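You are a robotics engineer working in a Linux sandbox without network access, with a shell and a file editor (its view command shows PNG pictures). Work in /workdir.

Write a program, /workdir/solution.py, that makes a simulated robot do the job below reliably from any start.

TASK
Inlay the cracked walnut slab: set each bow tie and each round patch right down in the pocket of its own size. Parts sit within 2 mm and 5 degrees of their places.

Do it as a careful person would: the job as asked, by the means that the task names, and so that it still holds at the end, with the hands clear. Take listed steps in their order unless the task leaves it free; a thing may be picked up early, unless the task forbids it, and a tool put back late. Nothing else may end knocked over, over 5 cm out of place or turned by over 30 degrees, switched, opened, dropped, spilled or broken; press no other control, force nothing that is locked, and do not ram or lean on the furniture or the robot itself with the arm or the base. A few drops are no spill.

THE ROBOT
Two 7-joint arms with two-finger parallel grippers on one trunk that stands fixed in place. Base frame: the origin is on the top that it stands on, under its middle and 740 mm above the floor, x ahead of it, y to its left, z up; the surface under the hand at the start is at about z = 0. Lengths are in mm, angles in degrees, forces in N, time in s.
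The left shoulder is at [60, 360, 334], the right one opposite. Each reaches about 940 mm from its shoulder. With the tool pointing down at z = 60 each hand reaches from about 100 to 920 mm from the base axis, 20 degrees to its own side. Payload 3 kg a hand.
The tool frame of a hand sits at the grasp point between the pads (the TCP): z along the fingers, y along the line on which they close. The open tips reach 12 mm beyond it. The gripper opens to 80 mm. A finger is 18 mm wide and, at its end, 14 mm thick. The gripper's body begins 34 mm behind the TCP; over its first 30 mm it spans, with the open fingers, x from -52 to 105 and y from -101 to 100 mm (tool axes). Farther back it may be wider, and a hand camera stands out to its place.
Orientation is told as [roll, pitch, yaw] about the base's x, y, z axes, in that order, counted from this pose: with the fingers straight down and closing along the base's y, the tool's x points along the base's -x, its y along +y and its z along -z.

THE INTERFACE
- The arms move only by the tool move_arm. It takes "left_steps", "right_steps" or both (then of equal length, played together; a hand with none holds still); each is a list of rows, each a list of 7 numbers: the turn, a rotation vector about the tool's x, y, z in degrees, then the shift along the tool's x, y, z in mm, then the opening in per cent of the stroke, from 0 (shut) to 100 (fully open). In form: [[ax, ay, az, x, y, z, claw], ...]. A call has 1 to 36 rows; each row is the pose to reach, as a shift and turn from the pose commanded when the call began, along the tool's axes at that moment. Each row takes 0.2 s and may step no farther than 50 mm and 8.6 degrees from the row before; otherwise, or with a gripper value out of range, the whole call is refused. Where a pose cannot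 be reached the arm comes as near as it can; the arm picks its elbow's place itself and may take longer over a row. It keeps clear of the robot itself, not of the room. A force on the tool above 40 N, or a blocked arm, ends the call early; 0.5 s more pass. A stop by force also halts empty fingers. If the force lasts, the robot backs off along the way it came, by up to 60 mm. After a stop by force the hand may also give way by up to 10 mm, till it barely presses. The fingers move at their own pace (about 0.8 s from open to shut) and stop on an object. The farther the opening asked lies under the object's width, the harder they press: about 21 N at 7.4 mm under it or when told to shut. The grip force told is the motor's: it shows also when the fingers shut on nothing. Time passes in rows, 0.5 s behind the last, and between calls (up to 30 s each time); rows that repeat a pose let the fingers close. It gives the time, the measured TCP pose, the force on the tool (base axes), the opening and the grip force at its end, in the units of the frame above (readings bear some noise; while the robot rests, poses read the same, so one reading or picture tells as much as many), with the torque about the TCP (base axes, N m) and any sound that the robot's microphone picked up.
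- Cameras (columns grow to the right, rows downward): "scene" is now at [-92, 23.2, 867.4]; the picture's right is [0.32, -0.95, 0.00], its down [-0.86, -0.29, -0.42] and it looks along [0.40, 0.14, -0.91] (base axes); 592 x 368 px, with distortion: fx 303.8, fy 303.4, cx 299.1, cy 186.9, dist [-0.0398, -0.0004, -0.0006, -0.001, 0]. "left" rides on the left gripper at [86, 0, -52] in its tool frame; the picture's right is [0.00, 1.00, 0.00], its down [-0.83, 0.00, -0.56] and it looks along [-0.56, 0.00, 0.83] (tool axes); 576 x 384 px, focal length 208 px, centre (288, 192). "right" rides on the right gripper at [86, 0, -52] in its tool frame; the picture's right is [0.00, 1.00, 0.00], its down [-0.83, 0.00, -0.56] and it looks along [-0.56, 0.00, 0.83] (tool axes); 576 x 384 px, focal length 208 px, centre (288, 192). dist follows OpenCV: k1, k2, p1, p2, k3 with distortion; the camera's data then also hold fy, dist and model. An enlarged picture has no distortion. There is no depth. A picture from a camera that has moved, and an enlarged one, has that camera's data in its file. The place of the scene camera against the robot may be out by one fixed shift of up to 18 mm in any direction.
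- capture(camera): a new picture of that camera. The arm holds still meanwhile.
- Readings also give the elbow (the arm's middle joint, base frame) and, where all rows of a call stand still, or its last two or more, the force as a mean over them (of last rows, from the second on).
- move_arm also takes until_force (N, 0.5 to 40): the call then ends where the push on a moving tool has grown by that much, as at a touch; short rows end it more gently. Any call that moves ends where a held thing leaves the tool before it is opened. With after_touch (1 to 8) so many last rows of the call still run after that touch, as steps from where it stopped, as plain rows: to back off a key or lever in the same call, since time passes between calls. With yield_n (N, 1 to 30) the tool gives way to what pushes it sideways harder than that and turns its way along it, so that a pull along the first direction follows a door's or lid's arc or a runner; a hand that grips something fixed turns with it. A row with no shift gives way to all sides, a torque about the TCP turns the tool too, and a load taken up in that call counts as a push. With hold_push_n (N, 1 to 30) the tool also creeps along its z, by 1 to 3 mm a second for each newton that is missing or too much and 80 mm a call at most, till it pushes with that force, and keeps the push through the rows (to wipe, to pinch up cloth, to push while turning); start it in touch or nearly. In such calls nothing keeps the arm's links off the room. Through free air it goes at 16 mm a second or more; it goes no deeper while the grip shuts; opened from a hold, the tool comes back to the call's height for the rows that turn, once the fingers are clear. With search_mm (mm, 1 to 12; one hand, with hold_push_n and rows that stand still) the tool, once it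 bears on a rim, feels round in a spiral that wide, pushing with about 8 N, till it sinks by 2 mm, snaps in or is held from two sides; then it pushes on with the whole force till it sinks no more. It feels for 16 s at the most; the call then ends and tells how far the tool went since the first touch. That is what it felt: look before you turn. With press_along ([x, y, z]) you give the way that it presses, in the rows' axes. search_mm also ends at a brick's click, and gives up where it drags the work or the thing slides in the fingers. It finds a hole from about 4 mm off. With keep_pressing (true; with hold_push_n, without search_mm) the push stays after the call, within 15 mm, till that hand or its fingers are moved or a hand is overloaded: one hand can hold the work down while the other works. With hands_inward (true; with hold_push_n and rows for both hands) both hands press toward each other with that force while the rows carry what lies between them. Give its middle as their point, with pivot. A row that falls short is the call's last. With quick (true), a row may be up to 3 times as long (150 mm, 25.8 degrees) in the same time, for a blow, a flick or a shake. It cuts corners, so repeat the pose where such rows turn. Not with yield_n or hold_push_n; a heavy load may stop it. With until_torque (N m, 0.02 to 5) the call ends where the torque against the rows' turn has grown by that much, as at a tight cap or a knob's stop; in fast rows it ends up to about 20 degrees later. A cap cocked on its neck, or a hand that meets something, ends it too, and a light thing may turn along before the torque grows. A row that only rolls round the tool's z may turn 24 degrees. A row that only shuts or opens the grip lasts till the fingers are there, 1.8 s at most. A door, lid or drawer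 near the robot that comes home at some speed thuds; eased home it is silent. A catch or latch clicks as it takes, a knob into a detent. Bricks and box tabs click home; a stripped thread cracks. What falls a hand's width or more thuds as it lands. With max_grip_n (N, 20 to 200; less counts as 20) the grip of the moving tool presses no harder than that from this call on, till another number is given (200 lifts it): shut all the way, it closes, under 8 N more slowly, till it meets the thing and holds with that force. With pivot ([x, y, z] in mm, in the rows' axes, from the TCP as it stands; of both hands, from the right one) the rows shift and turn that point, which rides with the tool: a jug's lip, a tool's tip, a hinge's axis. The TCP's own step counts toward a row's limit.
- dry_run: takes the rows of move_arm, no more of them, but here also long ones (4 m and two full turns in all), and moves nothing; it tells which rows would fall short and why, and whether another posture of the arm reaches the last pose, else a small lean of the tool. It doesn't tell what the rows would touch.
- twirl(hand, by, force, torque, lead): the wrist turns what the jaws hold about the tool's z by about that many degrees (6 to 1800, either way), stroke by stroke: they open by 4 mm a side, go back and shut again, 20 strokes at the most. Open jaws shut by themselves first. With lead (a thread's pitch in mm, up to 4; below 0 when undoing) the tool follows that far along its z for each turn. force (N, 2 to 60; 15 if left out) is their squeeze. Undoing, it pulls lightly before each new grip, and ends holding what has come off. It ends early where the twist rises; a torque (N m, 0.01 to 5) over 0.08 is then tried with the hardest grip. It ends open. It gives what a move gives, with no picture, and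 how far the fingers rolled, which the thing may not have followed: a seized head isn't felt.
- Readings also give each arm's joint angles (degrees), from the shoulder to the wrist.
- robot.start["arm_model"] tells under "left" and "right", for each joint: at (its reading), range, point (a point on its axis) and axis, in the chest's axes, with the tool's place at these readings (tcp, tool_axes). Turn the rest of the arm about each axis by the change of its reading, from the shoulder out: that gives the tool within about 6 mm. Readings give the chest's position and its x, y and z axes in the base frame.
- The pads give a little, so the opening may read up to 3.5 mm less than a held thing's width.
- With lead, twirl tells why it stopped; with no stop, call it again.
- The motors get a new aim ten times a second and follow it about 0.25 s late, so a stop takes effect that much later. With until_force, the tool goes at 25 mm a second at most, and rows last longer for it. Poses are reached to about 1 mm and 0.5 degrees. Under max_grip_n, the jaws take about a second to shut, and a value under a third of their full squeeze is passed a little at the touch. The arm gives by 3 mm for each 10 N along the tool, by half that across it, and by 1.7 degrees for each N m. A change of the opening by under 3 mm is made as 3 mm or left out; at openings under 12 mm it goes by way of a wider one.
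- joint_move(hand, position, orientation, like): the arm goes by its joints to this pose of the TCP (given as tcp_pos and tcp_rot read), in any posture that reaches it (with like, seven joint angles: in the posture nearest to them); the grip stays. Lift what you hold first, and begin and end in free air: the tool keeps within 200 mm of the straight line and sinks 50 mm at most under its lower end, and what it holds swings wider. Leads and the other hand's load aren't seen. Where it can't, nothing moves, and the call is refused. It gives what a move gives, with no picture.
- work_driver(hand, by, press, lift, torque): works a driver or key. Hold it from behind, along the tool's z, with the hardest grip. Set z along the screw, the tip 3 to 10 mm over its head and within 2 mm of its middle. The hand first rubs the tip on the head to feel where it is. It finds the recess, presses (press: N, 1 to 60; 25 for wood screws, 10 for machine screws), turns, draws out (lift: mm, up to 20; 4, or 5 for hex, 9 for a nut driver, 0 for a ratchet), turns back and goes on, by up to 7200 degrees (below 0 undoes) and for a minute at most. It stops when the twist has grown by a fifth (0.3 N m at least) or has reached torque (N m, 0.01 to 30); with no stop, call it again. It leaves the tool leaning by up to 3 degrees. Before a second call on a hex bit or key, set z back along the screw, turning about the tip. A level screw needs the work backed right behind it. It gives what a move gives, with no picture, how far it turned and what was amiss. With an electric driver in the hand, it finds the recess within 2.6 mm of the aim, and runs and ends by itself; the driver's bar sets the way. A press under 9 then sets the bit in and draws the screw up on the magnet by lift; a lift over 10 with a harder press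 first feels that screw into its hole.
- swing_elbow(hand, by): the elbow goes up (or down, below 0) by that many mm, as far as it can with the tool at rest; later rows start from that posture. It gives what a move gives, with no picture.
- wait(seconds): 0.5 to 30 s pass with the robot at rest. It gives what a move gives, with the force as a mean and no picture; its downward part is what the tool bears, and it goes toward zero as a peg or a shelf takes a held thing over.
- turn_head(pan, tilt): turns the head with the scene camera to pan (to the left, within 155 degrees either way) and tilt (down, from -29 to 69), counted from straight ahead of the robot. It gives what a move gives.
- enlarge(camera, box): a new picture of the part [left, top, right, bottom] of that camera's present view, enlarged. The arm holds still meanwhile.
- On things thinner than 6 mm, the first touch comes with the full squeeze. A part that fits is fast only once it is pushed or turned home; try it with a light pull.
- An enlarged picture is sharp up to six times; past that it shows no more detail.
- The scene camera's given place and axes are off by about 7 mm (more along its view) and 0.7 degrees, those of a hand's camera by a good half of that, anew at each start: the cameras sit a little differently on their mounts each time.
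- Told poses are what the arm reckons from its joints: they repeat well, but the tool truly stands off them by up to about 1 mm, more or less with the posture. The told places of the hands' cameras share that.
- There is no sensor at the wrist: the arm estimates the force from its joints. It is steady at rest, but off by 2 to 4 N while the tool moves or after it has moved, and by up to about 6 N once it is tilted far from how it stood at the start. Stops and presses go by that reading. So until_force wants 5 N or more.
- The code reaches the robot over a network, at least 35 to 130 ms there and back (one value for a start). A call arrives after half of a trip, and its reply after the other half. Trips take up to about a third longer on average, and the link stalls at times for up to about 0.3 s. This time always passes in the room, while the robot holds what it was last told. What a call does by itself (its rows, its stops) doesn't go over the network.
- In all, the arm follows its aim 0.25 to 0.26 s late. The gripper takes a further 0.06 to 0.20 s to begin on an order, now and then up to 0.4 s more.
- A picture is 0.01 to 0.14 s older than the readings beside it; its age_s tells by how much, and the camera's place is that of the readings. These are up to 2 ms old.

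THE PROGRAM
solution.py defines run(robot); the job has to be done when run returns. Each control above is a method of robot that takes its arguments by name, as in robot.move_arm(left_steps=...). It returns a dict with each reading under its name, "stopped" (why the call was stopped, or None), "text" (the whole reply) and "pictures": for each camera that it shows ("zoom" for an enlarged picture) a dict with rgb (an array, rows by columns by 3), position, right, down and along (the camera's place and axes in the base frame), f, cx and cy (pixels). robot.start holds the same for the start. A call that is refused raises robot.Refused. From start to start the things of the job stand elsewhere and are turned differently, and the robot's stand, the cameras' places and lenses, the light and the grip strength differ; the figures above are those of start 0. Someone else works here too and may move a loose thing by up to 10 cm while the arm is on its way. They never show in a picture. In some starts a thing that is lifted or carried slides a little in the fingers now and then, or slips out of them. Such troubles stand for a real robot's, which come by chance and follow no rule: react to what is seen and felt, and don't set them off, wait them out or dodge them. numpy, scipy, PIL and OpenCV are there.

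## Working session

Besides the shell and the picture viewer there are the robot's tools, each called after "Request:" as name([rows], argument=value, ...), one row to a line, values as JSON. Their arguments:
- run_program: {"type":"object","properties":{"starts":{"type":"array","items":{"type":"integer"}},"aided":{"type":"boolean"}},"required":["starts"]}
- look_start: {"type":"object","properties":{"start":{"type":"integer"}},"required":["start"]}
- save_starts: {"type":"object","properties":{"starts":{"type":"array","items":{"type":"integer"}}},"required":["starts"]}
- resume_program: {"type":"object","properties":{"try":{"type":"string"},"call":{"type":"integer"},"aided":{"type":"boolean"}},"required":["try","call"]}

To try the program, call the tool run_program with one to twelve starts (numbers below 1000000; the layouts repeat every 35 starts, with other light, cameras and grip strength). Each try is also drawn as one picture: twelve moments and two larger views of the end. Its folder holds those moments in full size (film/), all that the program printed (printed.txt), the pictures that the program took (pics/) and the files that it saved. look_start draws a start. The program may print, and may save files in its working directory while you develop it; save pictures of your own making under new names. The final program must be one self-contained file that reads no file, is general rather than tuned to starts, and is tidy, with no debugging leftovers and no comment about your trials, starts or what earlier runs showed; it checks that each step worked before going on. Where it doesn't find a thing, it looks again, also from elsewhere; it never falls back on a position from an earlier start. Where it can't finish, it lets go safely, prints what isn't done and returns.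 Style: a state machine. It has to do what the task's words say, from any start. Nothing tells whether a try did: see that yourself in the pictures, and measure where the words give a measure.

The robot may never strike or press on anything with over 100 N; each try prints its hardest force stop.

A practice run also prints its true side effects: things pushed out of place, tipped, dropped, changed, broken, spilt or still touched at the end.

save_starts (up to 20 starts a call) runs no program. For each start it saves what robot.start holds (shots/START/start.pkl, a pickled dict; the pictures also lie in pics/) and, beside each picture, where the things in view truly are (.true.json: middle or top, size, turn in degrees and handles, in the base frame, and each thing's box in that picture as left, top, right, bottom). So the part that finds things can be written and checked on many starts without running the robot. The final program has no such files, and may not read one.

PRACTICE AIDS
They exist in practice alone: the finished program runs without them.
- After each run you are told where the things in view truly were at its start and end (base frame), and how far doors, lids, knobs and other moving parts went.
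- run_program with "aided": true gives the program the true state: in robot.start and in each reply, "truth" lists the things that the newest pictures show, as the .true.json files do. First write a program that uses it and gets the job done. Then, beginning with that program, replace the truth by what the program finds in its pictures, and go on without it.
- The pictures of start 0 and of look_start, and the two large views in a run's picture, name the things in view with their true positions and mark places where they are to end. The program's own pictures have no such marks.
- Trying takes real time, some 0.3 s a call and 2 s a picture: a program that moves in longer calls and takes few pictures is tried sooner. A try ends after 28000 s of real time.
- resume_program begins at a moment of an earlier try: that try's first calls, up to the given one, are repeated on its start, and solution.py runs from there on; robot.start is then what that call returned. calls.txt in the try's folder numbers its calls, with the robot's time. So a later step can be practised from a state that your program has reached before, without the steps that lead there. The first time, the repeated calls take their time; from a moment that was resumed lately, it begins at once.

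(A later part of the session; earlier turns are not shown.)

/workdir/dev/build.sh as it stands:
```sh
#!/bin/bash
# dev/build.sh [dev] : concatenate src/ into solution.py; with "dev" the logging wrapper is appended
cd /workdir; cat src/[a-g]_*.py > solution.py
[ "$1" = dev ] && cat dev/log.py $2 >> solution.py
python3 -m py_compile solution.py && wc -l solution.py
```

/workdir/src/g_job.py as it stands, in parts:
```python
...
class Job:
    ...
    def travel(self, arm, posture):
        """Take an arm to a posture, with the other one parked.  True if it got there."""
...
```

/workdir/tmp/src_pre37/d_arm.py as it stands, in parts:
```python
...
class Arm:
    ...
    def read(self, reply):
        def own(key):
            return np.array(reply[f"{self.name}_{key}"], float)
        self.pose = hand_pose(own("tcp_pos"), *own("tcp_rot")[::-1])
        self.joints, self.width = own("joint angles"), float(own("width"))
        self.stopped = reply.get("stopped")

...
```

```bash
cd /workdir && ls runs/036_start96 shots/0 shots/0/pics; sed -n 1,34p src/e_find.py; grep -n "def find_leaflet" -A42 src/e_find.py; python3 - <<'EOF'
import json,glob,re,numpy as np
E=[]
for d in sorted(glob.glob('/workdir/runs/03[346]_*')):
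    s=int(d.split('start')[1])
    m=re.search(r'leaflet \[(.*?)\]',open(d+'/log.txt').read())
    T=None
    for f in glob.glob(f'/workdir/shots/{s%35}/pics/*.true.json'):
        t=json.load(open(f)); t=t if isinstance(t,list) else t.get('things',t)
        for o in t:
            if o.get('name')=='leaflet': T=o
    if T is None: print(s,'no truth'); continue
    e=eval(m[1]); E.append((e[0]-T['middle'][0],e[1]-T['middle'][1],(e[3]-T.get('turn',T.get('turn_deg',0))+90)%180-90))
print(T); E=np.array(E); print(E.mean(0).round(1),E.std(0).round(1),E.min(0).round(1),E.max(0).round(1))
EOF
```

```text
runs/036_start96:
calls.txt
film
film.png
log.txt
pics
pics.pkl
printed.txt
solution.py
state.pkl

shots/0:
pics
start.pkl

shots/0/pics:
000_left.json
000_left.png
000_left.true.json
000_right.json
000_right.png
000_right.true.json
000_scene.json
000_scene.png
000_scene.true.json
# ------------------------------------------------------------------ finding things

@dataclass(eq=False)
class Part:
    kind: tuple
    pose: np.ndarray
    examined: bool = False  # its pose comes from several views, and need not be level

    @property
    def box(self):
        return (Bow if self.kind[0] == "tie" else Drum)(self.pose, half_size(self.kind))


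@dataclass(eq=False)
class Stray:
    """What may be a part, but not one that lies flat on the bench."""
    form: str
    place: np.ndarray
    size: float = np.inf  # of its area that can't be the slab's own wood


@dataclass(eq=False)
class Pocket:
    kind: tuple
    pose: np.ndarray  # at the middle of its rim
    filled: bool = False
    failures: int = 0
    presses: int = 0  # on the part that now lies in or on it

    @property
    def seat(self):
        return moved(self.pose, [0, 0, THICK / 2 - POCKET_DEPTH])


67:def find_leaflet(view, slab):
68-    """The pose of the leaflet, from the line where its paper meets the bench, or None."""
69-    x, y = slab.pose[:2, 3]
70-    points = grid([x + SLAB_SIZE[1] / 2, y - 480], [x + WORK_AREA[0], y + 480], 0)
71-    paper = cv2.morphologyEx(np.uint8(top_view([view], View.paper, points) > 0.5),
72-                             cv2.MORPH_OPEN, np.ones((7, 3)))
73-    rows = np.flatnonzero(paper.any(1))
74-    front = points[rows, paper[rows].argmax(1)]
75-    foot, best = front[:0], 0
76-    for yaw in np.arange(-35, 35, 0.5):
77-        depth = front @ turn([0, 0, yaw])[:, 0]
78-        near = np.abs(depth[::8, None] - depth) < 2.5
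79-        if near.sum(1).max(initial=0) > len(foot):
80-            foot, best = front[near[near.sum(1).argmax()]], yaw
81-    if len(foot) < 0.7 * LEAFLET_SIZE[0]:
82-        return None
83-    axes = turn([0, 0, best])
84-    ends = np.percentile(foot @ axes[:, 1], [0.5, 99.5])
85-    if abs(ends[1] - ends[0] - LEAFLET_SIZE[0]) > 25:
86-        return None
87-    middle = [np.mean(foot @ axes[:, 0]) + LEAFLET_SIZE[1] / 2, ends.mean(), 0]
88-    return upright(axes @ middle, best + 90)
89-
90-
91-def fit_pocket(view, kind, guess, stretch=1e-4):
92-    """Fit a pocket's rim to where the brightness of the wood round it falls off."""
93-    around = apply(guess, silhouette(view, layers(kind, [(0, -5)]), guess)[0])
94-    around = around[view.sees(around)]
95-    if not len(around):
96-        return Fit(guess, 0.0, 0.0)
97-    brightness = np.exp(view.light - np.median(view.sample(view.light, around[None])))
98-    slack = [3, 3, 0.3, 0, 0, 3 if kind[0] == "tie" else 0]
99-    return fit_shape(view, -2 * brightness, pocket_shape(kind), guess, slack, stretch=stretch)
100-
101-
102-def find_pockets(view, slab):
103-    """The empty pockets that a view shows whole."""
104-    outline = apply(slab.pose, corners(slab.half))
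105-    low = np.round(outline.min(0)[:2])
106-    points = grid(low, outline.max(0)[:2], SLAB_TOP)
107-    light = np.uint8(view.sample(view.light, points) * 40)
108-    dark = (cv2.medianBlur(light, 81).astype(float) - light) / 40
109-    plan = ramp(dark, 0.2, 0.55) * visible(view, points) * (slab.distance(points - [0, 0, 20]) < -8)Traceback (most recent call last):
  File "<stdin>", line 12, in <module>
KeyError: 'middle'
```

```bash
cd /workdir && head -c 700 shots/0/pics/000_scene.true.json; python3 - <<'EOF'
import json,glob,re,numpy as np
E=[]
for d in sorted(glob.glob('/workdir/runs/03[346]_*')):
    s=int(d.split('start')[1])
    m=re.search(r'leaflet \[(.*?)\]',open(d+'/log.txt').read())
    T=None
    for f in glob.glob(f'/workdir/shots/{s%35}/pics/*.true.json'):
        t=json.load(open(f)); t=t if isinstance(t,list) else t.get('things',t)
        for o in t:
            if o.get('name')=='leaflet': T=o
    if T is None: print(s,'no truth'); continue
    mid=next(v for k,v in T.items() if 'mid' in k or 'cent' in k); tu=next(v for k,v in T.items() if 'turn' in k or 'yaw' in k)
    e=eval(m[1]); E.append((e[0]-mid[0],e[1]-mid[1],(e[3]-tu+90)%180-90))
print(T); E=np.array(E); print(E.mean(0).round(1),E.std(0).round(1),E.min(0).round(1),E.max(0).round(1))
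EOF
```

```text
{"time_s": 0.0, "things": [{"name": "maple bow tie", "centre": [329.0, -156.0, 11.0], "size": [96.0, 36.0, 21.0], "yaw": -85.0, "tilt": 0, "foot_top_z": [0.0, 21.0], "box": [379, 189, 412, 208]}, {"name": "maple bow tie", "centre": [385.0, 467.0, 11.0], "size": [72.0, 27.0, 21.0], "yaw": -55.0, "tilt": 0, "foot_top_z": [0.0, 21.0], "box": [207, 122, 230, 137]}, {"name": "maple bow tie", "centre": [495.0, -174.0, 11.0], "size": [72.0, 27.0, 21.0], "yaw": -90.0, "tilt": 0, "foot_top_z": [0.0, 21.0], "box": [399, 148, 423, 165]}, {"name": "maple bow tie", "centre": [155.0, -148.0, 11.0], "size": [60.0, 23.0, 21.0], "yaw": -109.0, "tilt": 0, "foot_top_z": [0.0, 21.0], "box": [369, 241, 393, 262]{'name': 'leaflet', 'centre': [617.0, -186.0, 133.0], 'size': [420.0, 193.0, 265.0], 'yaw': -87.0, 'tilt': 0, 'foot_top_z': [0.0, 265.0], 'box': [0, 79, 361, 348]}
[ 2.5  0.1 -0.2] [0.9 3.3 0.4] [ 0.7 -9.6 -0.5] [4.8 7.  1. ]
```

```bash
cd /workdir && time python3 dev/mc.py "range(200)" | cut -c1-200; mv src src_new; cp -r tmp/src_pre37 src; echo OLD; python3 dev/mc.py "range(200)" | cut -c1-200 | head -14; rm -rf src; mv src_new src; grep -c overhead src/f_room.py
```

```text
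(np.str_('edge'), 'flat', 'round') {'ok': 14, 'none': 1}
(np.str_('edge'), 'flat', 'tie') {'ok': 9}
(np.str_('edge'), 'side', 'round') {'ok': 6, 'drag': 2}
(np.str_('edge'), 'side', 'tie') {'ok': 8, 'drag': 3, 'noroute': 1}
(np.str_('slab'), 'flat', 'round') {'ok': 35}
(np.str_('slab'), 'flat', 'tie') {'ok': 31}
(np.str_('slab'), 'side', 'round') {'ok': 21}
(np.str_('slab'), 'side', 'tie') {'ok': 20}
(np.str_('top'), 'flat', 'round') {'ok': 18}
(np.str_('top'), 'flat', 'tie') {'ok': 14}
(np.str_('top'), 'side', 'round') {'ok': 12}
(np.str_('top'), 'side', 'tie') {'ok': 5}
31 edge side ('round', 20) drag 140 [151.0, 198.0] -117 [310.0, 110.0] ('right', [2.0, -12.0], 165, 14, [61.0, 60.0, 1.0, 64.0, -18.0, 54.0, 87.0]) 6.2
46 edge side ('round', 20) drag 160 [145.0, -0.0] -91 [360.0, 160.0] ('right', [11.0, 5.0], 180, 7, [82.0, 49.0, -35.0, 98.0, 32.0, 40.0, 33.0]) 6.3
85 edge side ('tie', 72) drag 308 [-162.0, 214.0] -114 [360.0, 160.0] ('left', [22.0, 93.0], 30, 42, [-21.0, 1.0, 3.0, 168.0, 11.0, 52.0, -177.0]) 3.7
103 edge side ('tie', 60) drag 139 [156.0, 131.0] 80 [310.0, 110.0] ('left', [-13.0, 252.0], 165, 14, [23.0, 13.0, 3.0, 157.0, 41.0, -5.0, -31.0]) 5.2
111 edge side ('tie', 72) drag 7 [-159.0, -188.0] 73 [360.0, 160.0] ('left', [-35.0, -7.0], -75, 0, [65.0, 10.0, 5.0, 153.0, -3.0, 17.0, -183.0]) 5.1
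131 edge flat ('round', 30) none 0 [-185.0, 224.0] -106 [360.0, 160.0] None 4.5
149 edge side ('tie', 72) noroute 737 [-188.0, 133.0] -146 [360.0, 160.0] ('right', [-17.0, -94.0], -75, 35, [-135.0, -51.0, -138.0, 94.0, 142.0, -17.0, -185.0]) 9.5
max time 15.4
OLD
(np.str_('edge'), 'flat', 'round') {'ok': 14, 'none': 1}
(np.str_('edge'), 'flat', 'tie') {'ok': 9}
(np.str_('edge'), 'side', 'round') {'ok': 6, 'drag': 1, 'none': 1}
(np.str_('edge'), 'side', 'tie') {'ok': 8, 'drag': 3, 'none': 1}
(np.str_('slab'), 'flat', 'round') {'ok': 35}
(np.str_('slab'), 'flat', 'tie') {'ok': 31}
(np.str_('slab'), 'side', 'round') {'ok': 21}
(np.str_('slab'), 'side', 'tie') {'ok': 20}
(np.str_('top'), 'flat', 'round') {'ok': 18}
(np.str_('top'), 'flat', 'tie') {'ok': 14}
(np.str_('top'), 'side', 'round') {'ok': 12}
(np.str_('top'), 'side', 'tie') {'ok': 5}
31 edge side ('round', 20) none 0 [151.0, 198.0] -117 [310.0, 110.0] None 4.7
46 edge side ('round', 20) drag 105 [145.0, -0.0] -91 [360.0, 160.0] ('left', [28.0, 269.0], 180, 7, [29.0, 18.0, -5.0, 144.0, -7.0, 12.0, 31.0]) 4.6
2
real	3m41.012s
user	7m9.628s
sys	0m7.206s
```

```bash
cd /workdir && for s in 92 94; do grep -n -B4 -A2 -E "stops so far|passed its limit" runs/036_start$s/log.txt | cut -c1-330 | head -12; echo; done; sed -n '338,346p;370,377p' runs/036_start95/log.txt | cut -c1-420; sed -n '703,709p' runs/036_start100/log.txt | cut -c1-420
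```

```text
630-  pocket [281.1, 189.4, 39.0, -0.0] goal [282.0, 190.2, 53.6, 150.1]
631-== INSERT ('round', 35)
632-#433 t628.3 move_ l  [282.4, 190.5, 83.7] [0.1, 16.2, -29.8] F [0.6, 0.4, 0.0] w 34.0 q [48, -3, -12, 167, 2, 32, 5] 
633-#434 t629.4 move_ l {'until_force': 12} [281.5, 189.4, 70.7] [0.1, 16.2, -29.9] F [0.9, 0.6, 0.2] w 34.0 q [48, 0, -11, 166, 4, 29, 4] 
634:#435 t631.3 move_ l {'until_force': 7} [282.6, 190.1, 53.3] [0.1, 16.2, -29.8] F [-0.3, 0.3, -0.5] w 34.0 q [48, 5, -10, 166, 7, 26, 1] ['stops so far: 1, the hardest at 40 N', 'stopped in row 6 (left hand): the force on the tool passed its limit at 40 N (the readings are from after the ']
635:#436 t632.5 wait r {'seconds': 0.6} [490.0, -619.7, 429.8] [-0.1, 0.1, -30.1] F [-0.7, 0.5, -0.1] w 0.0 q [-30, -11, -1, 116, 0, 75, -1] ['stops so far: 1, the hardest at 40 N']
636:#437 t633.6 move_ l  [282.5, 190.1, 53.2] [0.1, 16.2, -29.8] F [-0.3, 0.3, -0.4] w 44.0 q [48, 5, -10, 166, 7, 26, 1] ['stops so far: 1, the hardest at 40 N']
637:#438 t635.6 move_ l  [282.1, 189.9, 79.1] [0.1, 16.2, -29.8] F [0.7, -1.0, -1.1] w 44.0 q [48, -2, -11, 166, 3, 31, 4] ['stops so far: 1, the hardest at 40 N']
638-== PRESS ('round', 35)
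639:#439 t637.0 move_ l  [282.2, 189.8, 79.1] [0.1, 16.2, -29.8] F [0.9, -1.0, -0.1] w 0.0 q [48, -2, -11, 166, 3, 31, 4] ['stops so far: 1, the hardest at 40 N']
640:#440 t641.4 move_ l {'until_force': 8} [278.3, 190.6, 64.1] [0.1, 16.2, -29.8] F [0.9, -0.5, 1.1] w 0.0 q [48, 2, -10, 167, 5, 28, 3] ['stops so far: 1, the hardest at 40 N', 'stopped in row 19 (left hand): the force on the tool changed by as much as was asked; the commanded pose now l']
641:#441 t642.3 move_ l  [279.3, 190.6, 95.8] [0.2, 16.1, -29.8] F [0.0, 0.0, -1.2] w 0.0 q [47, -6, -11, 167, 1, 35, 6] ['stops so far: 1, the hardest at 40 N']

548-#368 t564.6 move_ l {'until_force': 12} [281.6, 289.1, 71.3] [0.1, -15.1, -90.0] F [1.8, -3.0, 1.7] w 34.1 q [-19, 12, 3, 165, -118, -16, 13] 
549-#369 t566.1 move_ l {'until_force': 7} [281.8, 288.9, 62.0] [0.1, -15.1, -90.1] F [3.8, -4.0, 0.1] w 34.1 q [-26, 13, 9, 167, -110, -13, 3] ['stopped in row 4 (left hand): the force on the tool changed by as much as was asked; the commanded pose now li']
550-#370 t569.1 move_ l {'hold_push_n': 8, 'press_along': [0.26050450864264835, -0.0016850667691719334, 0.9654711603806899]} [281.6, 288.9, 53.2] [0.2, -15.4, -90.0] F [4.5, 1.0, 11.0] w 34.1 q [-47, 17, 27, 168, -104, -7, -7] 
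551-#371 t570.4 wait r {'seconds': 0.6} [489.6, -620.3, 429.7] [-0.3, -0.1, -29.9] F [1.3, -0.9, 0.3] w 0.0 q [-29, -11, -2, 116, -1, 74, -1] 
552:#372 t572.6 move_ l  [281.6, 290.0, 54.6] [0.1, -15.3, -90.0] F [3.3, -1.2, 1.3] w 44.1 q [-40, 16, 20, 168, -103, -9, -8] ['stops so far: 1, the hardest at 40 N', 'stopped in row 1 (left hand): the force on the tool passed its limit at 40 N (the readings are from after the ']
553:#373 t573.9 move_ l  [282.2, 290.2, 81.1] [0.3, -15.5, -90.1] F [0.6, -2.2, -1.6] w 44.1 q [-12, 10, -3, 164, -122, -18, 18] ['stops so far: 1, the hardest at 40 N']
554-== PRESS ('round', 35)
555:#374 t575.3 move_ l  [281.7, 290.0, 81.5] [0.2, -15.4, -90.1] F [0.4, -2.2, -0.3] w 0.0 q [-12, 10, -3, 164, -122, -18, 18] ['stops so far: 1, the hardest at 40 N']
556:#375 t580.0 move_ l {'until_force': 8} [282.2, 285.8, 64.2] [0.3, -15.4, -90.1] F [1.5, -2.4, 3.5] w 0.0 q [-22, 13, 5, 168, -107, -14, 0] ['stops so far: 1, the hardest at 40 N', 'stopped in row 20 (left hand): the force on the tool changed by as much as was asked; the commanded pose now l']
557:#376 t581.0 move_ l  [281.7, 286.8, 96.7] [0.4, -15.5, -90.0] F [1.0, -3.8, -0.5] w 0.0 q [-6, 7, -6, 163, -129, -21, 28] ['stops so far: 1, the hardest at 40 N']
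558-== CHOOSE ('round', 35)
559-  way left [188.3, -236.2, 24.3, -90.0] tilt 15 cost 196 w 30 46 taker None

  OFF 16 mm 8 deg [  75.   36.    1.  130.  -16.  -16. -173.]
#230 t346.9 move_ l  [168.5, -233.2, 56.9] [0.1, 29.9, 94.9] F [-0.2, -3.0, 0.2] w 39.3 q [77, 36, -2, 129, -24, -16, -165] 
#231 enlarge left pic45
  fit fit_part [ 171.  -285.4   10.8] -85.0 seen 1.0 agree 1.0
== PICK ('tie', 60)
#232 t348.4 move_ l {'until_force': 10} [166.9, -243.8, 41.7] [0.1, 29.9, 94.9] F [0.9, -1.6, -1.0] w 39.3 q [78, 39, -3, 126, -24, -16, -165] 
#233 t350.1 move_ l {'until_force': 10} [168.2, -253.3, 22.5] [-0.2, 30.2, 95.1] F [-0.9, -1.9, -0.9] w 39.3 q [79, 43, -4, 123, -23, -17, -164] ["left hand out of reach, approached as far as the arm can: row 1 (row 1: the arm would meet the robot's body; s"]
#234 t351.8 move_ l  [166.4, -235.9, 56.8] [-0.2, 30.2, 95.1] F [1.2, -0.7, -0.7] w 39.3 q [78, 36, -4, 129, -24, -16, -164] 
60 mm bow tie: the fingers don't get round it
#247 t375.4 move_ l  [188.4, -279.9, 65.6] [6.9, -8.1, -175.2] F [0.6, -0.2, -0.5] w 76.2 q [58, 40, 20, 108, -7, 29, -96] 
#248 enlarge left pic47
  fit fit_part [ 171.  -285.5   11.1] -85.1 seen 1.0 agree 1.0
== PICK ('tie', 60)
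#249 t376.8 move_ l {'until_force': 10} [187.0, -281.1, 50.1] [6.9, -8.1, -174.7] F [-0.4, -1.5, -1.0] w 76.2 q [59, 42, 19, 107, -7, 28, -95] 
#250 t377.6 move_ l {'until_force': 10} [186.6, -281.9, 46.4] [6.9, -8.1, -174.7] F [-0.2, -1.0, -0.9] w 76.2 q [59, 43, 19, 106, -7, 27, -95] ["left hand out of reach, approached as far as the arm can: row 1 (row 1: the arm would meet the robot's body; s"]
#251 t378.4 move_ l  [187.6, -278.5, 65.2] [7.0, -7.6, -175.3] F [0.1, -1.5, -0.1] w 76.2 q [58, 40, 20, 108, -8, 28, -95] 
60 mm bow tie: the fingers don't get round it
#475 enlarge right pic78
  fit fit_part [177.9 277.9  11. ] 0.0 seen 1.0 agree 1.0
== PICK ('round', 20)
#476 t698.4 move_ r {'until_force': 10} [182.2, 272.2, 49.4] [0.3, -15.1, 119.8] F [0.7, 0.7, -1.7] w 36.0 q [69, 39, 9, 112, 15, 19, -57] 
#477 t699.7 move_ r {'until_force': 10} [179.6, 275.4, 34.9] [0.3, -15.1, 119.9] F [2.1, 0.3, -0.6] w 36.0 q [70, 41, 10, 111, 14, 18, -57] ["right hand out of reach, approached as far as the arm can: row 2 (row 2: the arm would meet the robot's body; "]
#478 t700.7 move_ r  [183.1, 268.8, 65.2] [-0.3, -15.0, 120.4] F [0.7, -0.3, -0.7] w 36.0 q [69, 36, 9, 114, 14, 20, -56] 
20 mm round patch: the fingers don't get round it
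```

```bash
cd /workdir && awk 'length>100' src/*.py; dev/build.sh dev && rm -rf tmp/src_038 && cp -r src tmp/src_038
```

```text
2198 solution.py
```

Request:
run_program(starts=[102,103,104,105,106,107,108,109,110,111,112,113])

```text
start 102: the program ran to its end; ended at 730 s after 496 calls; force stops 0; side effects: none; picture: runs/038_start102/film.png
truly, at the start (base frame, mm): maple bow tie middle [308.0, -471.0, 11.0], turned -84.0 degrees; maple bow tie middle [217.0, 190.0, 11.0], turned -96.0 degrees; maple bow tie middle [388.0, 187.0, 11.0], turned -81.0 degrees; maple bow tie middle [478.0, -477.0, 11.0], turned -112.0 degrees; maple bow tie middle [441.0, 164.0, 11.0], turned -91.0 degrees; maple bow tie middle [292.0, 183.0, 11.0], turned -92.0 degrees; maple bow tie middle [410.0, -460.0, 11.0], turned -80.0 degrees; round red patch middle [319.0, 243.0, 11.0], turned -88.0 degrees; round red patch middle [341.0, -567.0, 11.0], turned 44.0 degrees; round red patch middle [468.0, 241.0, 11.0], turned 75.0 degrees; round red patch middle [151.0, 227.0, 11.0], turned -87.0 degrees; leaflet middle [623.0, -189.0, 133.0], turned -92.0 degrees; cracked walnut slab middle [360.0, -140.0, 21.0], turned -90.0 degrees
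truly, at the end (base frame, mm): maple bow tie middle [354.0, 57.0, 40.0], turned -176.0 degrees; maple bow tie middle [366.0, -2.0, 40.0], turned -8.0 degrees; maple bow tie middle [369.0, -58.0, 40.0], turned 7.0 degrees; maple bow tie middle [374.0, -112.0, 40.0], turned 175.0 degrees; maple bow tie middle [389.0, -218.0, 40.0], turned -12.0 degrees; maple bow tie middle [387.0, -166.0, 40.0], turned -170.0 degrees; maple bow tie middle [384.0, -268.0, 40.0], turned -172.0 degrees; maple bow tie middle [386.0, -316.0, 40.0], turned -15.0 degrees; round red patch middle [282.0, -10.0, 40.0], turned -59.0 degrees; round red patch middle [434.0, -275.0, 40.0], turned -62.0 degrees; round red patch middle [292.0, -190.0, 40.0], turned 73.0 degrees; round red patch middle [290.0, -330.0, 40.0], turned 163.0 degrees; round red patch middle [443.0, -35.0, 40.0], turned 63.0 degrees; short red strip middle [352.0, 647.0, 10.0], turned 0.0 degrees

start 103: the program ran to its end; ended at 763 s after 516 calls; force stops 0; side effects: none; picture: runs/038_start103/film.png
truly, at the start (base frame, mm): maple bow tie middle [319.0, -225.0, 11.0], turned -84.0 degrees; maple bow tie middle [387.0, 466.0, 11.0], turned -83.0 degrees; maple bow tie middle [472.0, -190.0, 11.0], turned -90.0 degrees; maple bow tie middle [244.0, -138.0, 11.0], turned -90.0 degrees; maple bow tie middle [446.0, 460.0, 11.0], turned -73.0 degrees; maple bow tie middle [306.0, 494.0, 11.0], turned -89.0 degrees; maple bow tie middle [401.0, -155.0, 11.0], turned -108.0 degrees; round red patch middle [257.0, 513.0, 11.0], turned -136.0 degrees; round red patch middle [132.0, -200.0, 11.0], turned -15.0 degrees; round red patch middle [394.0, -265.0, 11.0], turned -5.0 degrees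; round red patch middle [508.0, 492.0, 11.0], turned 94.0 degrees; round red patch middle [381.0, 567.0, 11.0], turned -9.0 degrees; leaflet middle [649.0, 91.0, 133.0], turned -94.0 degrees; cracked walnut slab middle [360.0, 160.0, 21.0], turned -90.0 degrees
truly, at the end (base frame, mm): maple bow tie middle [354.0, 357.0, 40.0], turned 4.0 degrees; maple bow tie middle [366.0, 298.0, 40.0], turned 172.0 degrees; maple bow tie middle [369.0, 242.0, 40.0], turned 7.0 degrees; maple bow tie middle [374.0, 188.0, 40.0], turned -5.0 degrees; maple bow tie middle [388.0, 82.0, 40.0], turned 168.0 degrees; maple bow tie middle [387.0, 134.0, 40.0], turned 10.0 degrees; maple bow tie middle [384.0, 32.0, 40.0], turned 8.0 degrees; maple bow tie middle [386.0, -16.0, 40.0], turned 165.0 degrees; round red patch middle [282.0, 290.0, 40.0], turned 75.0 degrees; round red patch middle [434.0, 25.0, 40.0], turned -77.0 degrees; round red patch middle [292.0, 110.0, 40.0], turned -35.0 degrees; round red patch middle [443.0, 265.0, 40.0], turned 124.0 degrees; round red patch middle [290.0, -30.0, 40.0], turned -36.0 degrees

start 104: the program ran to its end; ended at 879 s after 604 calls; force stops 0; side effects: none; picture: runs/038_start104/film.png
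truly, at the start (base frame, mm): maple bow tie middle [288.0, -570.0, 11.0], turned -94.0 degrees; maple bow tie middle [123.0, 21.0, 11.0], turned -113.0 degrees; maple bow tie middle [344.0, 115.0, 11.0], turned -82.0 degrees; maple bow tie middle [420.0, -520.0, 11.0], turned -72.0 degrees; maple bow tie middle [430.0, 108.0, 11.0], turned -95.0 degrees; maple bow tie middle [285.0, 157.0, 11.0], turned -102.0 degrees; maple bow tie middle [222.0, -498.0, 11.0], turned -89.0 degrees; round red patch middle [196.0, 121.0, 11.0], turned -99.0 degrees; round red patch middle [356.0, -578.0, 11.0], turned 0.0 degrees; round red patch middle [301.0, 258.0, 11.0], turned 40.0 degrees; round red patch middle [180.0, 271.0, 11.0], turned -7.0 degrees; leaflet middle [573.0, -155.0, 133.0], turned -90.0 degrees; cracked walnut slab middle [310.0, -190.0, 21.0], turned -90.0 degrees
truly, at the end (base frame, mm): maple bow tie middle [304.0, 7.0, 40.0], turned 4.0 degrees; maple bow tie middle [316.0, -52.0, 40.0], turned 172.0 degrees; maple bow tie middle [324.0, -162.0, 40.0], turned -5.0 degrees; maple bow tie middle [319.0, -108.0, 40.0], turned 7.0 degrees; maple bow tie middle [338.0, -268.0, 40.0], turned 168.0 degrees; maple bow tie middle [337.0, -216.0, 40.0], turned -170.0 degrees; maple bow tie middle [336.0, -366.0, 40.0], turned -15.0 degrees; maple bow tie middle [334.0, -318.0, 40.0], turned -172.0 degrees; round red patch middle [232.0, -60.0, 40.0], turned -10.0 degrees; round red patch middle [384.0, -325.0, 40.0], turned 34.0 degrees; round red patch middle [242.0, -240.0, 40.0], turned 0.0 degrees; round red patch middle [240.0, -380.0, 40.0], turned 99.0 degrees; round red patch middle [393.0, -85.0, 40.0], turned 113.0 degrees; foot holder middle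 [457.0, 760.0, 11.0], turned -90.0 degrees

start 105: the program ran to its end; ended at 711 s after 490 calls; force stops 0; side effects: none; picture: runs/038_start105/film.png
truly, at the start (base frame, mm): maple bow tie middle [329.0, -156.0, 11.0], turned -85.0 degrees; maple bow tie middle [385.0, 467.0, 11.0], turned -55.0 degrees; maple bow tie middle [495.0, -174.0, 11.0], turned -90.0 degrees; maple bow tie middle [155.0, -148.0, 11.0], turned -109.0 degrees; maple bow tie middle [462.0, 475.0, 11.0], turned 71.0 degrees; maple bow tie middle [304.0, 474.0, 11.0], turned -118.0 degrees; maple bow tie middle [404.0, -157.0, 11.0], turned -92.0 degrees; round red patch middle [311.0, 557.0, 11.0], turned -74.0 degrees; round red patch middle [270.0, -202.0, 11.0], turned -70.0 degrees; round red patch middle [449.0, -121.0, 11.0], turned 15.0 degrees; round red patch middle [411.0, 552.0, 11.0], turned 71.0 degrees; leaflet middle [611.0, 248.0, 133.0], turned -90.0 degrees; cracked walnut slab middle [360.0, 160.0, 21.0], turned -90.0 degrees
truly, at the end (base frame, mm): maple bow tie middle [354.0, 357.0, 40.0], turned -176.0 degrees; maple bow tie middle [366.0, 298.0, 40.0], turned 172.0 degrees; maple bow tie middle [369.0, 242.0, 40.0], turned 7.0 degrees; maple bow tie middle [374.0, 188.0, 40.0], turned -5.0 degrees; maple bow tie middle [388.0, 82.0, 40.0], turned 168.0 degrees; maple bow tie middle [387.0, 134.0, 40.0], turned 10.0 degrees; maple bow tie middle [384.0, 32.0, 40.0], turned 8.0 degrees; maple bow tie middle [386.0, -16.0, 40.0], turned 165.0 degrees; round red patch middle [282.0, 290.0, 40.0], turned -134.0 degrees; round red patch middle [434.0, 25.0, 40.0], turned -71.0 degrees; round red patch middle [292.0, 110.0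, 40.0], turned -45.0 degrees; round red patch middle [290.0, -30.0, 40.0], turned -19.0 degrees; round red patch middle [443.0, 265.0, 40.0], turned -69.0 degrees

start 106: the program ran to its end; ended at 647 s after 450 calls; force stops 0; side effects: none; picture: runs/038_start106/film.png
truly, at the start (base frame, mm): maple bow tie middle [342.0, -177.0, 11.0], turned -91.0 degrees; maple bow tie middle [393.0, 465.0, 11.0], turned -95.0 degrees; maple bow tie middle [502.0, -175.0, 11.0], turned -82.0 degrees; maple bow tie middle [131.0, -99.0, 11.0], turned -118.0 degrees; maple bow tie middle [508.0, 490.0, 11.0], turned -81.0 degrees; maple bow tie middle [287.0, 491.0, 11.0], turned -113.0 degrees; maple bow tie middle [405.0, -146.0, 11.0], turned -71.0 degrees; round red patch middle [288.0, 552.0, 11.0], turned -89.0 degrees; round red patch middle [143.0, -206.0, 11.0], turned -31.0 degrees; round red patch middle [288.0, -145.0, 11.0], turned 40.0 degrees; round red patch middle [372.0, 584.0, 11.0], turned 25.0 degrees; round red patch middle [279.0, 631.0, 11.0], turned -178.0 degrees; leaflet middle [627.0, 98.0, 133.0], turned -90.0 degrees; cracked walnut slab middle [360.0, 160.0, 21.0], turned -90.0 degrees
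truly, at the end (base frame, mm): maple bow tie middle [354.0, 357.0, 40.0], turned -176.0 degrees; maple bow tie middle [366.0, 298.0, 40.0], turned 172.0 degrees; maple bow tie middle [370.0, 242.0, 40.0], turned 7.0 degrees; maple bow tie middle [374.0, 188.0, 40.0], turned 175.0 degrees; maple bow tie middle [388.0, 82.0, 40.0], turned 168.0 degrees; maple bow tie middle [387.0, 134.0, 40.0], turned 10.0 degrees; maple bow tie middle [384.0, 32.0, 40.0], turned -172.0 degrees; maple bow tie middle [386.0, -16.0, 40.0], turned 165.0 degrees; round red patch middle [282.0, 290.0, 40.0], turned -29.0 degrees; round red patch middle [434.0, 25.0, 40.0], turned 89.0 degrees; round red patch middle [292.0, 110.0, 40.0], turned -171.0 degrees; round red patch middle [290.0, -30.0, 40.0], turned -35.0 degrees; round red patch middle [443.0, 265.0, 40.0], turned 32.0 degrees

start 107: the program ran to its end; ended at 761 s after 490 calls; force stops 0; side effects: none; picture: runs/038_start107/film.png
truly, at the start (base frame, mm): maple bow tie middle [282.0, -532.0, 11.0], turned -82.0 degrees; maple bow tie middle [119.0, 63.0, 11.0], turned -121.0 degrees; maple bow tie middle [462.0, 121.0, 11.0], turned -97.0 degrees; maple bow tie middle [401.0, -533.0, 11.0], turned -94.0 degrees; maple bow tie middle [327.0, 121.0, 11.0], turned -70.0 degrees; maple bow tie middle [210.0, 109.0, 11.0], turned 93.0 degrees; maple bow tie middle [353.0, -496.0, 11.0], turned -84.0 degrees; round red patch middle [244.0, 226.0, 11.0], turned -84.0 degrees; round red patch middle [474.0, -584.0, 11.0], turned 31.0 degrees; round red patch middle [427.0, 229.0, 11.0], turned 61.0 degrees; round red patch middle [252.0, 302.0, 11.0], turned -163.0 degrees; leaflet middle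 [584.0, -170.0, 133.0], turned -89.0 degrees; cracked walnut slab middle [310.0, -190.0, 21.0], turned -90.0 degrees
truly, at the end (base frame, mm): maple bow tie middle [304.0, 7.0, 40.0], turned -176.0 degrees; maple bow tie middle [316.0, -52.0, 40.0], turned -8.0 degrees; maple bow tie middle [324.0, -162.0, 40.0], turned 175.0 degrees; maple bow tie middle [319.0, -108.0, 40.0], turned -173.0 degrees; maple bow tie middle [339.0, -268.0, 40.0], turned 168.0 degrees; maple bow tie middle [337.0, -216.0, 40.0], turned -170.0 degrees; maple bow tie middle [336.0, -366.0, 40.0], turned 165.0 degrees; maple bow tie middle [334.0, -318.0, 40.0], turned -172.0 degrees; round red patch middle [232.0, -60.0, 40.0], turned 155.0 degrees; round red patch middle [384.0, -325.0, 40.0], turned -150.0 degrees; round red patch middle [242.0, -240.0, 40.0], turned -119.0 degrees; round red patch middle [240.0, -380.0, 40.0], turned 92.0 degrees; round red patch middle [393.0, -85.0, 40.0], turned -73.0 degrees; foot holder middle [457.0, 760.0, 11.0], turned -90.0 degrees

start 108: the program ran to its end; ended at 874 s after 616 calls; force stops 0; side effects: none; picture: runs/038_start108/film.png
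truly, at the start (base frame, mm): maple bow tie middle [280.0, -529.0, 11.0], turned -102.0 degrees; maple bow tie middle [108.0, 46.0, 11.0], turned -79.0 degrees; maple bow tie middle [334.0, 122.0, 11.0], turned -77.0 degrees; maple bow tie middle [405.0, -519.0, 11.0], turned -116.0 degrees; maple bow tie middle [393.0, 139.0, 11.0], turned -111.0 degrees; maple bow tie middle [283.0, 152.0, 11.0], turned -89.0 degrees; maple bow tie middle [340.0, -492.0, 11.0], turned -80.0 degrees; round red patch middle [194.0, 150.0, 11.0], turned -73.0 degrees; round red patch middle [278.0, -617.0, 11.0], turned 26.0 degrees; round red patch middle [421.0, 216.0, 11.0], turned 73.0 degrees; round red patch middle [127.0, 160.0, 11.0], turned 126.0 degrees; leaflet middle [593.0, -110.0, 133.0], turned -83.0 degrees; cracked walnut slab middle [310.0, -190.0, 21.0], turned -90.0 degrees
truly, at the end (base frame, mm): maple bow tie middle [304.0, 7.0, 40.0], turned -176.0 degrees; maple bow tie middle [316.0, -52.0, 40.0], turned -8.0 degrees; maple bow tie middle [324.0, -162.0, 40.0], turned 175.0 degrees; maple bow tie middle [319.0, -108.0, 40.0], turned -173.0 degrees; maple bow tie middle [339.0, -268.0, 40.0], turned -12.0 degrees; maple bow tie middle [337.0, -216.0, 40.0], turned -170.0 degrees; maple bow tie middle [336.0, -366.0, 40.0], turned -15.0 degrees; maple bow tie middle [334.0, -318.0, 40.0], turned 8.0 degrees; round red patch middle [232.0, -60.0, 40.0], turned -73.0 degrees; round red patch middle [384.0, -325.0, 40.0], turned 83.0 degrees; round red patch middle [242.0, -240.0, 40.0], turned -124.0 degrees; round red patch middle [240.0, -380.0, 40.0], turned 133.0 degrees; round red patch middle [393.0, -85.0, 40.0], turned -24.0 degrees; foot holder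 middle [457.0, 760.0, 11.0], turned -90.0 degrees

start 109: the program ran to its end; ended at 912 s after 625 calls; force stops 0; side effects: none; picture: runs/038_start109/film.png
truly, at the start (base frame, mm): maple bow tie middle [313.0, -355.0, 11.0], turned -84.0 degrees; maple bow tie middle [218.0, 293.0, 11.0], turned -75.0 degrees; maple bow tie middle [379.0, 295.0, 11.0], turned -94.0 degrees; maple bow tie middle [440.0, -404.0, 11.0], turned -83.0 degrees; maple bow tie middle [147.0, -246.0, 11.0], turned -93.0 degrees; maple bow tie middle [516.0, 304.0, 11.0], turned -76.0 degrees; maple bow tie middle [286.0, 284.0, 11.0], turned -93.0 degrees; maple bow tie middle [387.0, -359.0, 11.0], turned -84.0 degrees; round red patch middle [328.0, 345.0, 11.0], turned -93.0 degrees; round red patch middle [299.0, -477.0, 11.0], turned 139.0 degrees; round red patch middle [434.0, -324.0, 11.0], turned 24.0 degrees; round red patch middle [466.0, 308.0, 11.0], turned 66.0 degrees; round red patch middle [249.0, 386.0, 11.0], turned -24.0 degrees; leaflet middle [659.0, 35.0, 133.0], turned -88.0 degrees; cracked walnut slab middle [360.0, -40.0, 21.0], turned -90.0 degrees
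truly, at the end (base frame, mm): maple bow tie middle [354.0, 157.0, 40.0], turned 4.0 degrees; maple bow tie middle [366.0, 98.0, 40.0], turned -8.0 degrees; maple bow tie middle [369.0, 42.0, 40.0], turned 7.0 degrees; maple bow tie middle [374.0, -12.0, 40.0], turned 175.0 degrees; maple bow tie middle [388.0, -118.0, 40.0], turned -12.0 degrees; maple bow tie middle [387.0, -66.0, 40.0], turned -170.0 degrees; maple bow tie middle [384.0, -168.0, 40.0], turned -172.0 degrees; maple bow tie middle [386.0, -216.0, 40.0], turned 165.0 degrees; round red patch middle [282.0, 90.0, 40.0], turned 57.0 degrees; round red patch middle [434.0, -175.0, 40.0], turned -131.0 degrees; round red patch middle [292.0, -90.0, 40.0], turned -66.0 degrees; round red patch middle [443.0, 65.0, 40.0], turned 66.0 degrees; round red patch middle [290.0, -230.0, 40.0], turned -23.0 degrees

start 110: the program ran to its end; ended at 669 s after 462 calls; force stops 0; side effects: none; picture: runs/038_start110/film.png
truly, at the start (base frame, mm): maple bow tie middle [341.0, -172.0, 11.0], turned -86.0 degrees; maple bow tie middle [402.0, 461.0, 11.0], turned -84.0 degrees; maple bow tie middle [501.0, -158.0, 11.0], turned -76.0 degrees; maple bow tie middle [206.0, -141.0, 11.0], turned -60.0 degrees; maple bow tie middle [469.0, 460.0, 11.0], turned -78.0 degrees; maple bow tie middle [345.0, 460.0, 11.0], turned -83.0 degrees; maple bow tie middle [280.0, -152.0, 11.0], turned -85.0 degrees; round red patch middle [320.0, 563.0, 11.0], turned -94.0 degrees; round red patch middle [134.0, -97.0, 11.0], turned -10.0 degrees; round red patch middle [457.0, -252.0, 11.0], turned -16.0 degrees; round red patch middle [390.0, 531.0, 11.0], turned 93.0 degrees; leaflet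 middle [622.0, 211.0, 133.0], turned -91.0 degrees; cracked walnut slab middle [360.0, 160.0, 21.0], turned -90.0 degrees
truly, at the end (base frame, mm): maple bow tie middle [354.0, 357.0, 40.0], turned -176.0 degrees; maple bow tie middle [366.0, 298.0, 40.0], turned 172.0 degrees; maple bow tie middle [369.0, 242.0, 40.0], turned 7.0 degrees; maple bow tie middle [374.0, 188.0, 40.0], turned 175.0 degrees; maple bow tie middle [387.0, 134.0, 40.0], turned -170.0 degrees; maple bow tie middle [388.0, 82.0, 40.0], turned 168.0 degrees; maple bow tie middle [384.0, 32.0, 40.0], turned -172.0 degrees; maple bow tie middle [386.0, -16.0, 40.0], turned 165.0 degrees; round red patch middle [282.0, 290.0, 40.0], turned -66.0 degrees; round red patch middle [434.0, 25.0, 40.0], turned 140.0 degrees; round red patch middle [292.0, 110.0, 40.0], turned 103.0 degrees; round red patch middle [290.0, -30.0, 40.0], turned 33.0 degrees; round red patch middle [443.0, 265.0, 40.0], turned -132.0 degrees

start 111: the program ran to its end; ended at 722 s after 473 calls; force stops 0; side effects: none; picture: runs/038_start111/film.png
truly, at the start (base frame, mm): maple bow tie middle [202.0, -162.0, 11.0], turned -91.0 degrees; maple bow tie middle [373.0, 463.0, 11.0], turned -83.0 degrees; maple bow tie middle [559.0, -125.0, 11.0], turned -90.0 degrees; maple bow tie middle [323.0, -187.0, 11.0], turned -81.0 degrees; maple bow tie middle [528.0, 482.0, 11.0], turned -65.0 degrees; maple bow tie middle [421.0, 449.0, 11.0], turned -105.0 degrees; maple bow tie middle [474.0, -158.0, 11.0], turned -75.0 degrees; round red patch middle [267.0, 548.0, 11.0], turned -94.0 degrees; round red patch middle [150.0, -254.0, 11.0], turned 99.0 degrees; round red patch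 middle [278.0, -185.0, 11.0], turned -100.0 degrees; round red patch middle [403.0, 529.0, 11.0], turned 95.0 degrees; round red patch middle [305.0, 600.0, 11.0], turned -88.0 degrees; leaflet middle [644.0, 190.0, 133.0], turned -89.0 degrees
truly, at the end (base frame, mm): maple bow tie middle [354.0, 357.0, 40.0], turned 4.0 degrees; maple bow tie middle [366.0, 298.0, 40.0], turned -8.0 degrees; maple bow tie middle [369.0, 242.0, 40.0], turned 7.0 degrees; maple bow tie middle [374.0, 188.0, 40.0], turned 175.0 degrees; maple bow tie middle [388.0, 82.0, 40.0], turned 168.0 degrees; maple bow tie middle [387.0, 134.0, 40.0], turned -170.0 degrees; maple bow tie middle [384.0, 32.0, 40.0], turned -172.0 degrees; maple bow tie middle [386.0, -16.0, 40.0], turned 165.0 degrees; round red patch middle [282.0, 290.0, 40.0], turned 116.0 degrees; round red patch middle [434.0, 25.0, 40.0], turned 70.0 degrees; round red patch middle [292.0, 110.0, 40.0], turned 21.0 degrees; round red patch middle [290.0, -30.0, 40.0], turned -55.0 degrees; round red patch middle [443.0, 265.0, 40.0], turned -28.0 degrees

start 112: the program ran to its end; ended at 694 s after 491 calls; force stops 0; side effects: none; picture: runs/038_start112/film.png
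truly, at the start (base frame, mm): maple bow tie middle [333.0, -358.0, 11.0], turned -95.0 degrees; maple bow tie middle [201.0, 283.0, 11.0], turned -81.0 degrees; maple bow tie middle [385.0, 278.0, 11.0], turned -76.0 degrees; maple bow tie middle [461.0, -370.0, 11.0], turned -106.0 degrees; maple bow tie middle [175.0, -274.0, 11.0], turned -54.0 degrees; maple bow tie middle [491.0, 300.0, 11.0], turned -69.0 degrees; maple bow tie middle [307.0, 276.0, 11.0], turned -93.0 degrees; maple bow tie middle [392.0, -333.0, 11.0], turned -82.0 degrees; round red patch middle [332.0, 367.0, 11.0], turned -87.0 degrees; round red patch middle [281.0, -445.0, 11.0], turned -36.0 degrees; round red patch middle [435.0, -439.0, 11.0], turned 8.0 degrees; round red patch middle [393.0, 393.0, 11.0], turned 55.0 degrees; round red patch middle [254.0, 291.0, 11.0], turned -71.0 degrees; leaflet middle [624.0, -35.0, 133.0], turned -89.0 degrees; cracked walnut slab middle [360.0, -40.0, 21.0], turned -90.0 degrees
truly, at the end (base frame, mm): maple bow tie middle [354.0, 157.0, 40.0], turned 4.0 degrees; maple bow tie middle [366.0, 98.0, 40.0], turned -8.0 degrees; maple bow tie middle [369.0, 42.0, 40.0], turned 7.0 degrees; maple bow tie middle [374.0, -12.0, 40.0], turned -5.0 degrees; maple bow tie middle [387.0, -66.0, 40.0], turned -170.0 degrees; maple bow tie middle [388.0, -118.0, 40.0], turned 168.0 degrees; maple bow tie middle [386.0, -216.0, 40.0], turned 165.0 degrees; maple bow tie middle [384.0, -168.0, 40.0], turned -172.0 degrees; round red patch middle [282.0, 90.0, 40.0], turned 154.0 degrees; round red patch middle [434.0, -175.0, 40.0], turned 55.0 degrees; round red patch middle [292.0, -90.0, 40.0], turned 98.0 degrees; round red patch middle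 [290.0, -230.0, 40.0], turned -66.0 degrees; round red patch middle [443.0, 65.0, 40.0], turned -131.0 degrees

start 113: the program ran to its end; ended at 786 s after 527 calls; force stops 0; side effects: none; picture: runs/038_start113/film.png
truly, at the start (base frame, mm): maple bow tie middle [324.0, -499.0, 11.0], turned -94.0 degrees; maple bow tie middle [169.0, 135.0, 11.0], turned -96.0 degrees; maple bow tie middle [388.0, 167.0, 11.0], turned -71.0 degrees; maple bow tie middle [490.0, -467.0, 11.0], turned -119.0 degrees; maple bow tie middle [190.0, -357.0, 11.0], turned -80.0 degrees; maple bow tie middle [555.0, 152.0, 11.0], turned -60.0 degrees; maple bow tie middle [309.0, 179.0, 11.0], turned -72.0 degrees; maple bow tie middle [393.0, -449.0, 11.0], turned -101.0 degrees; round red patch middle [227.0, 223.0, 11.0], turned -78.0 degrees; round red patch middle [241.0, -525.0, 11.0], turned -8.0 degrees; round red patch middle [454.0, -548.0, 11.0], turned 2.0 degrees; round red patch middle [362.0, 280.0, 11.0], turned 84.0 degrees; round red patch middle [317.0, 308.0, 11.0], turned -3.0 degrees; leaflet middle [638.0, -115.0, 133.0], turned -93.0 degrees; cracked walnut slab middle [360.0, -140.0, 21.0], turned -90.0 degrees
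truly, at the end (base frame, mm): maple bow tie middle [354.0, 57.0, 40.0], turned 4.0 degrees; maple bow tie middle [366.0, -2.0, 40.0], turned -8.0 degrees; maple bow tie middle [369.0, -58.0, 40.0], turned 7.0 degrees; maple bow tie middle [374.0, -112.0, 40.0], turned 175.0 degrees; maple bow tie middle [389.0, -218.0, 40.0], turned -12.0 degrees; maple bow tie middle [387.0, -166.0, 40.0], turned -170.0 degrees; maple bow tie middle [386.0, -316.0, 40.0], turned -15.0 degrees; maple bow tie middle [384.0, -268.0, 40.0], turned -172.0 degrees; round red patch middle [282.0, -10.0, 40.0], turned 132.0 degrees; round red patch middle [434.0, -275.0, 40.0], turned -38.0 degrees; round red patch middle [292.0, -190.0, 40.0], turned -27.0 degrees; round red patch middle [290.0, -330.0, 40.0], turned 144.0 degrees; round red patch middle [443.0, -35.0, 40.0], turned -152.0 degrees; short red strip middle [352.0, 647.0, 10.0], turned 0.0 degrees; short walnut rail middle [342.0, 690.0, 10.0], turned 0.0 degrees
```

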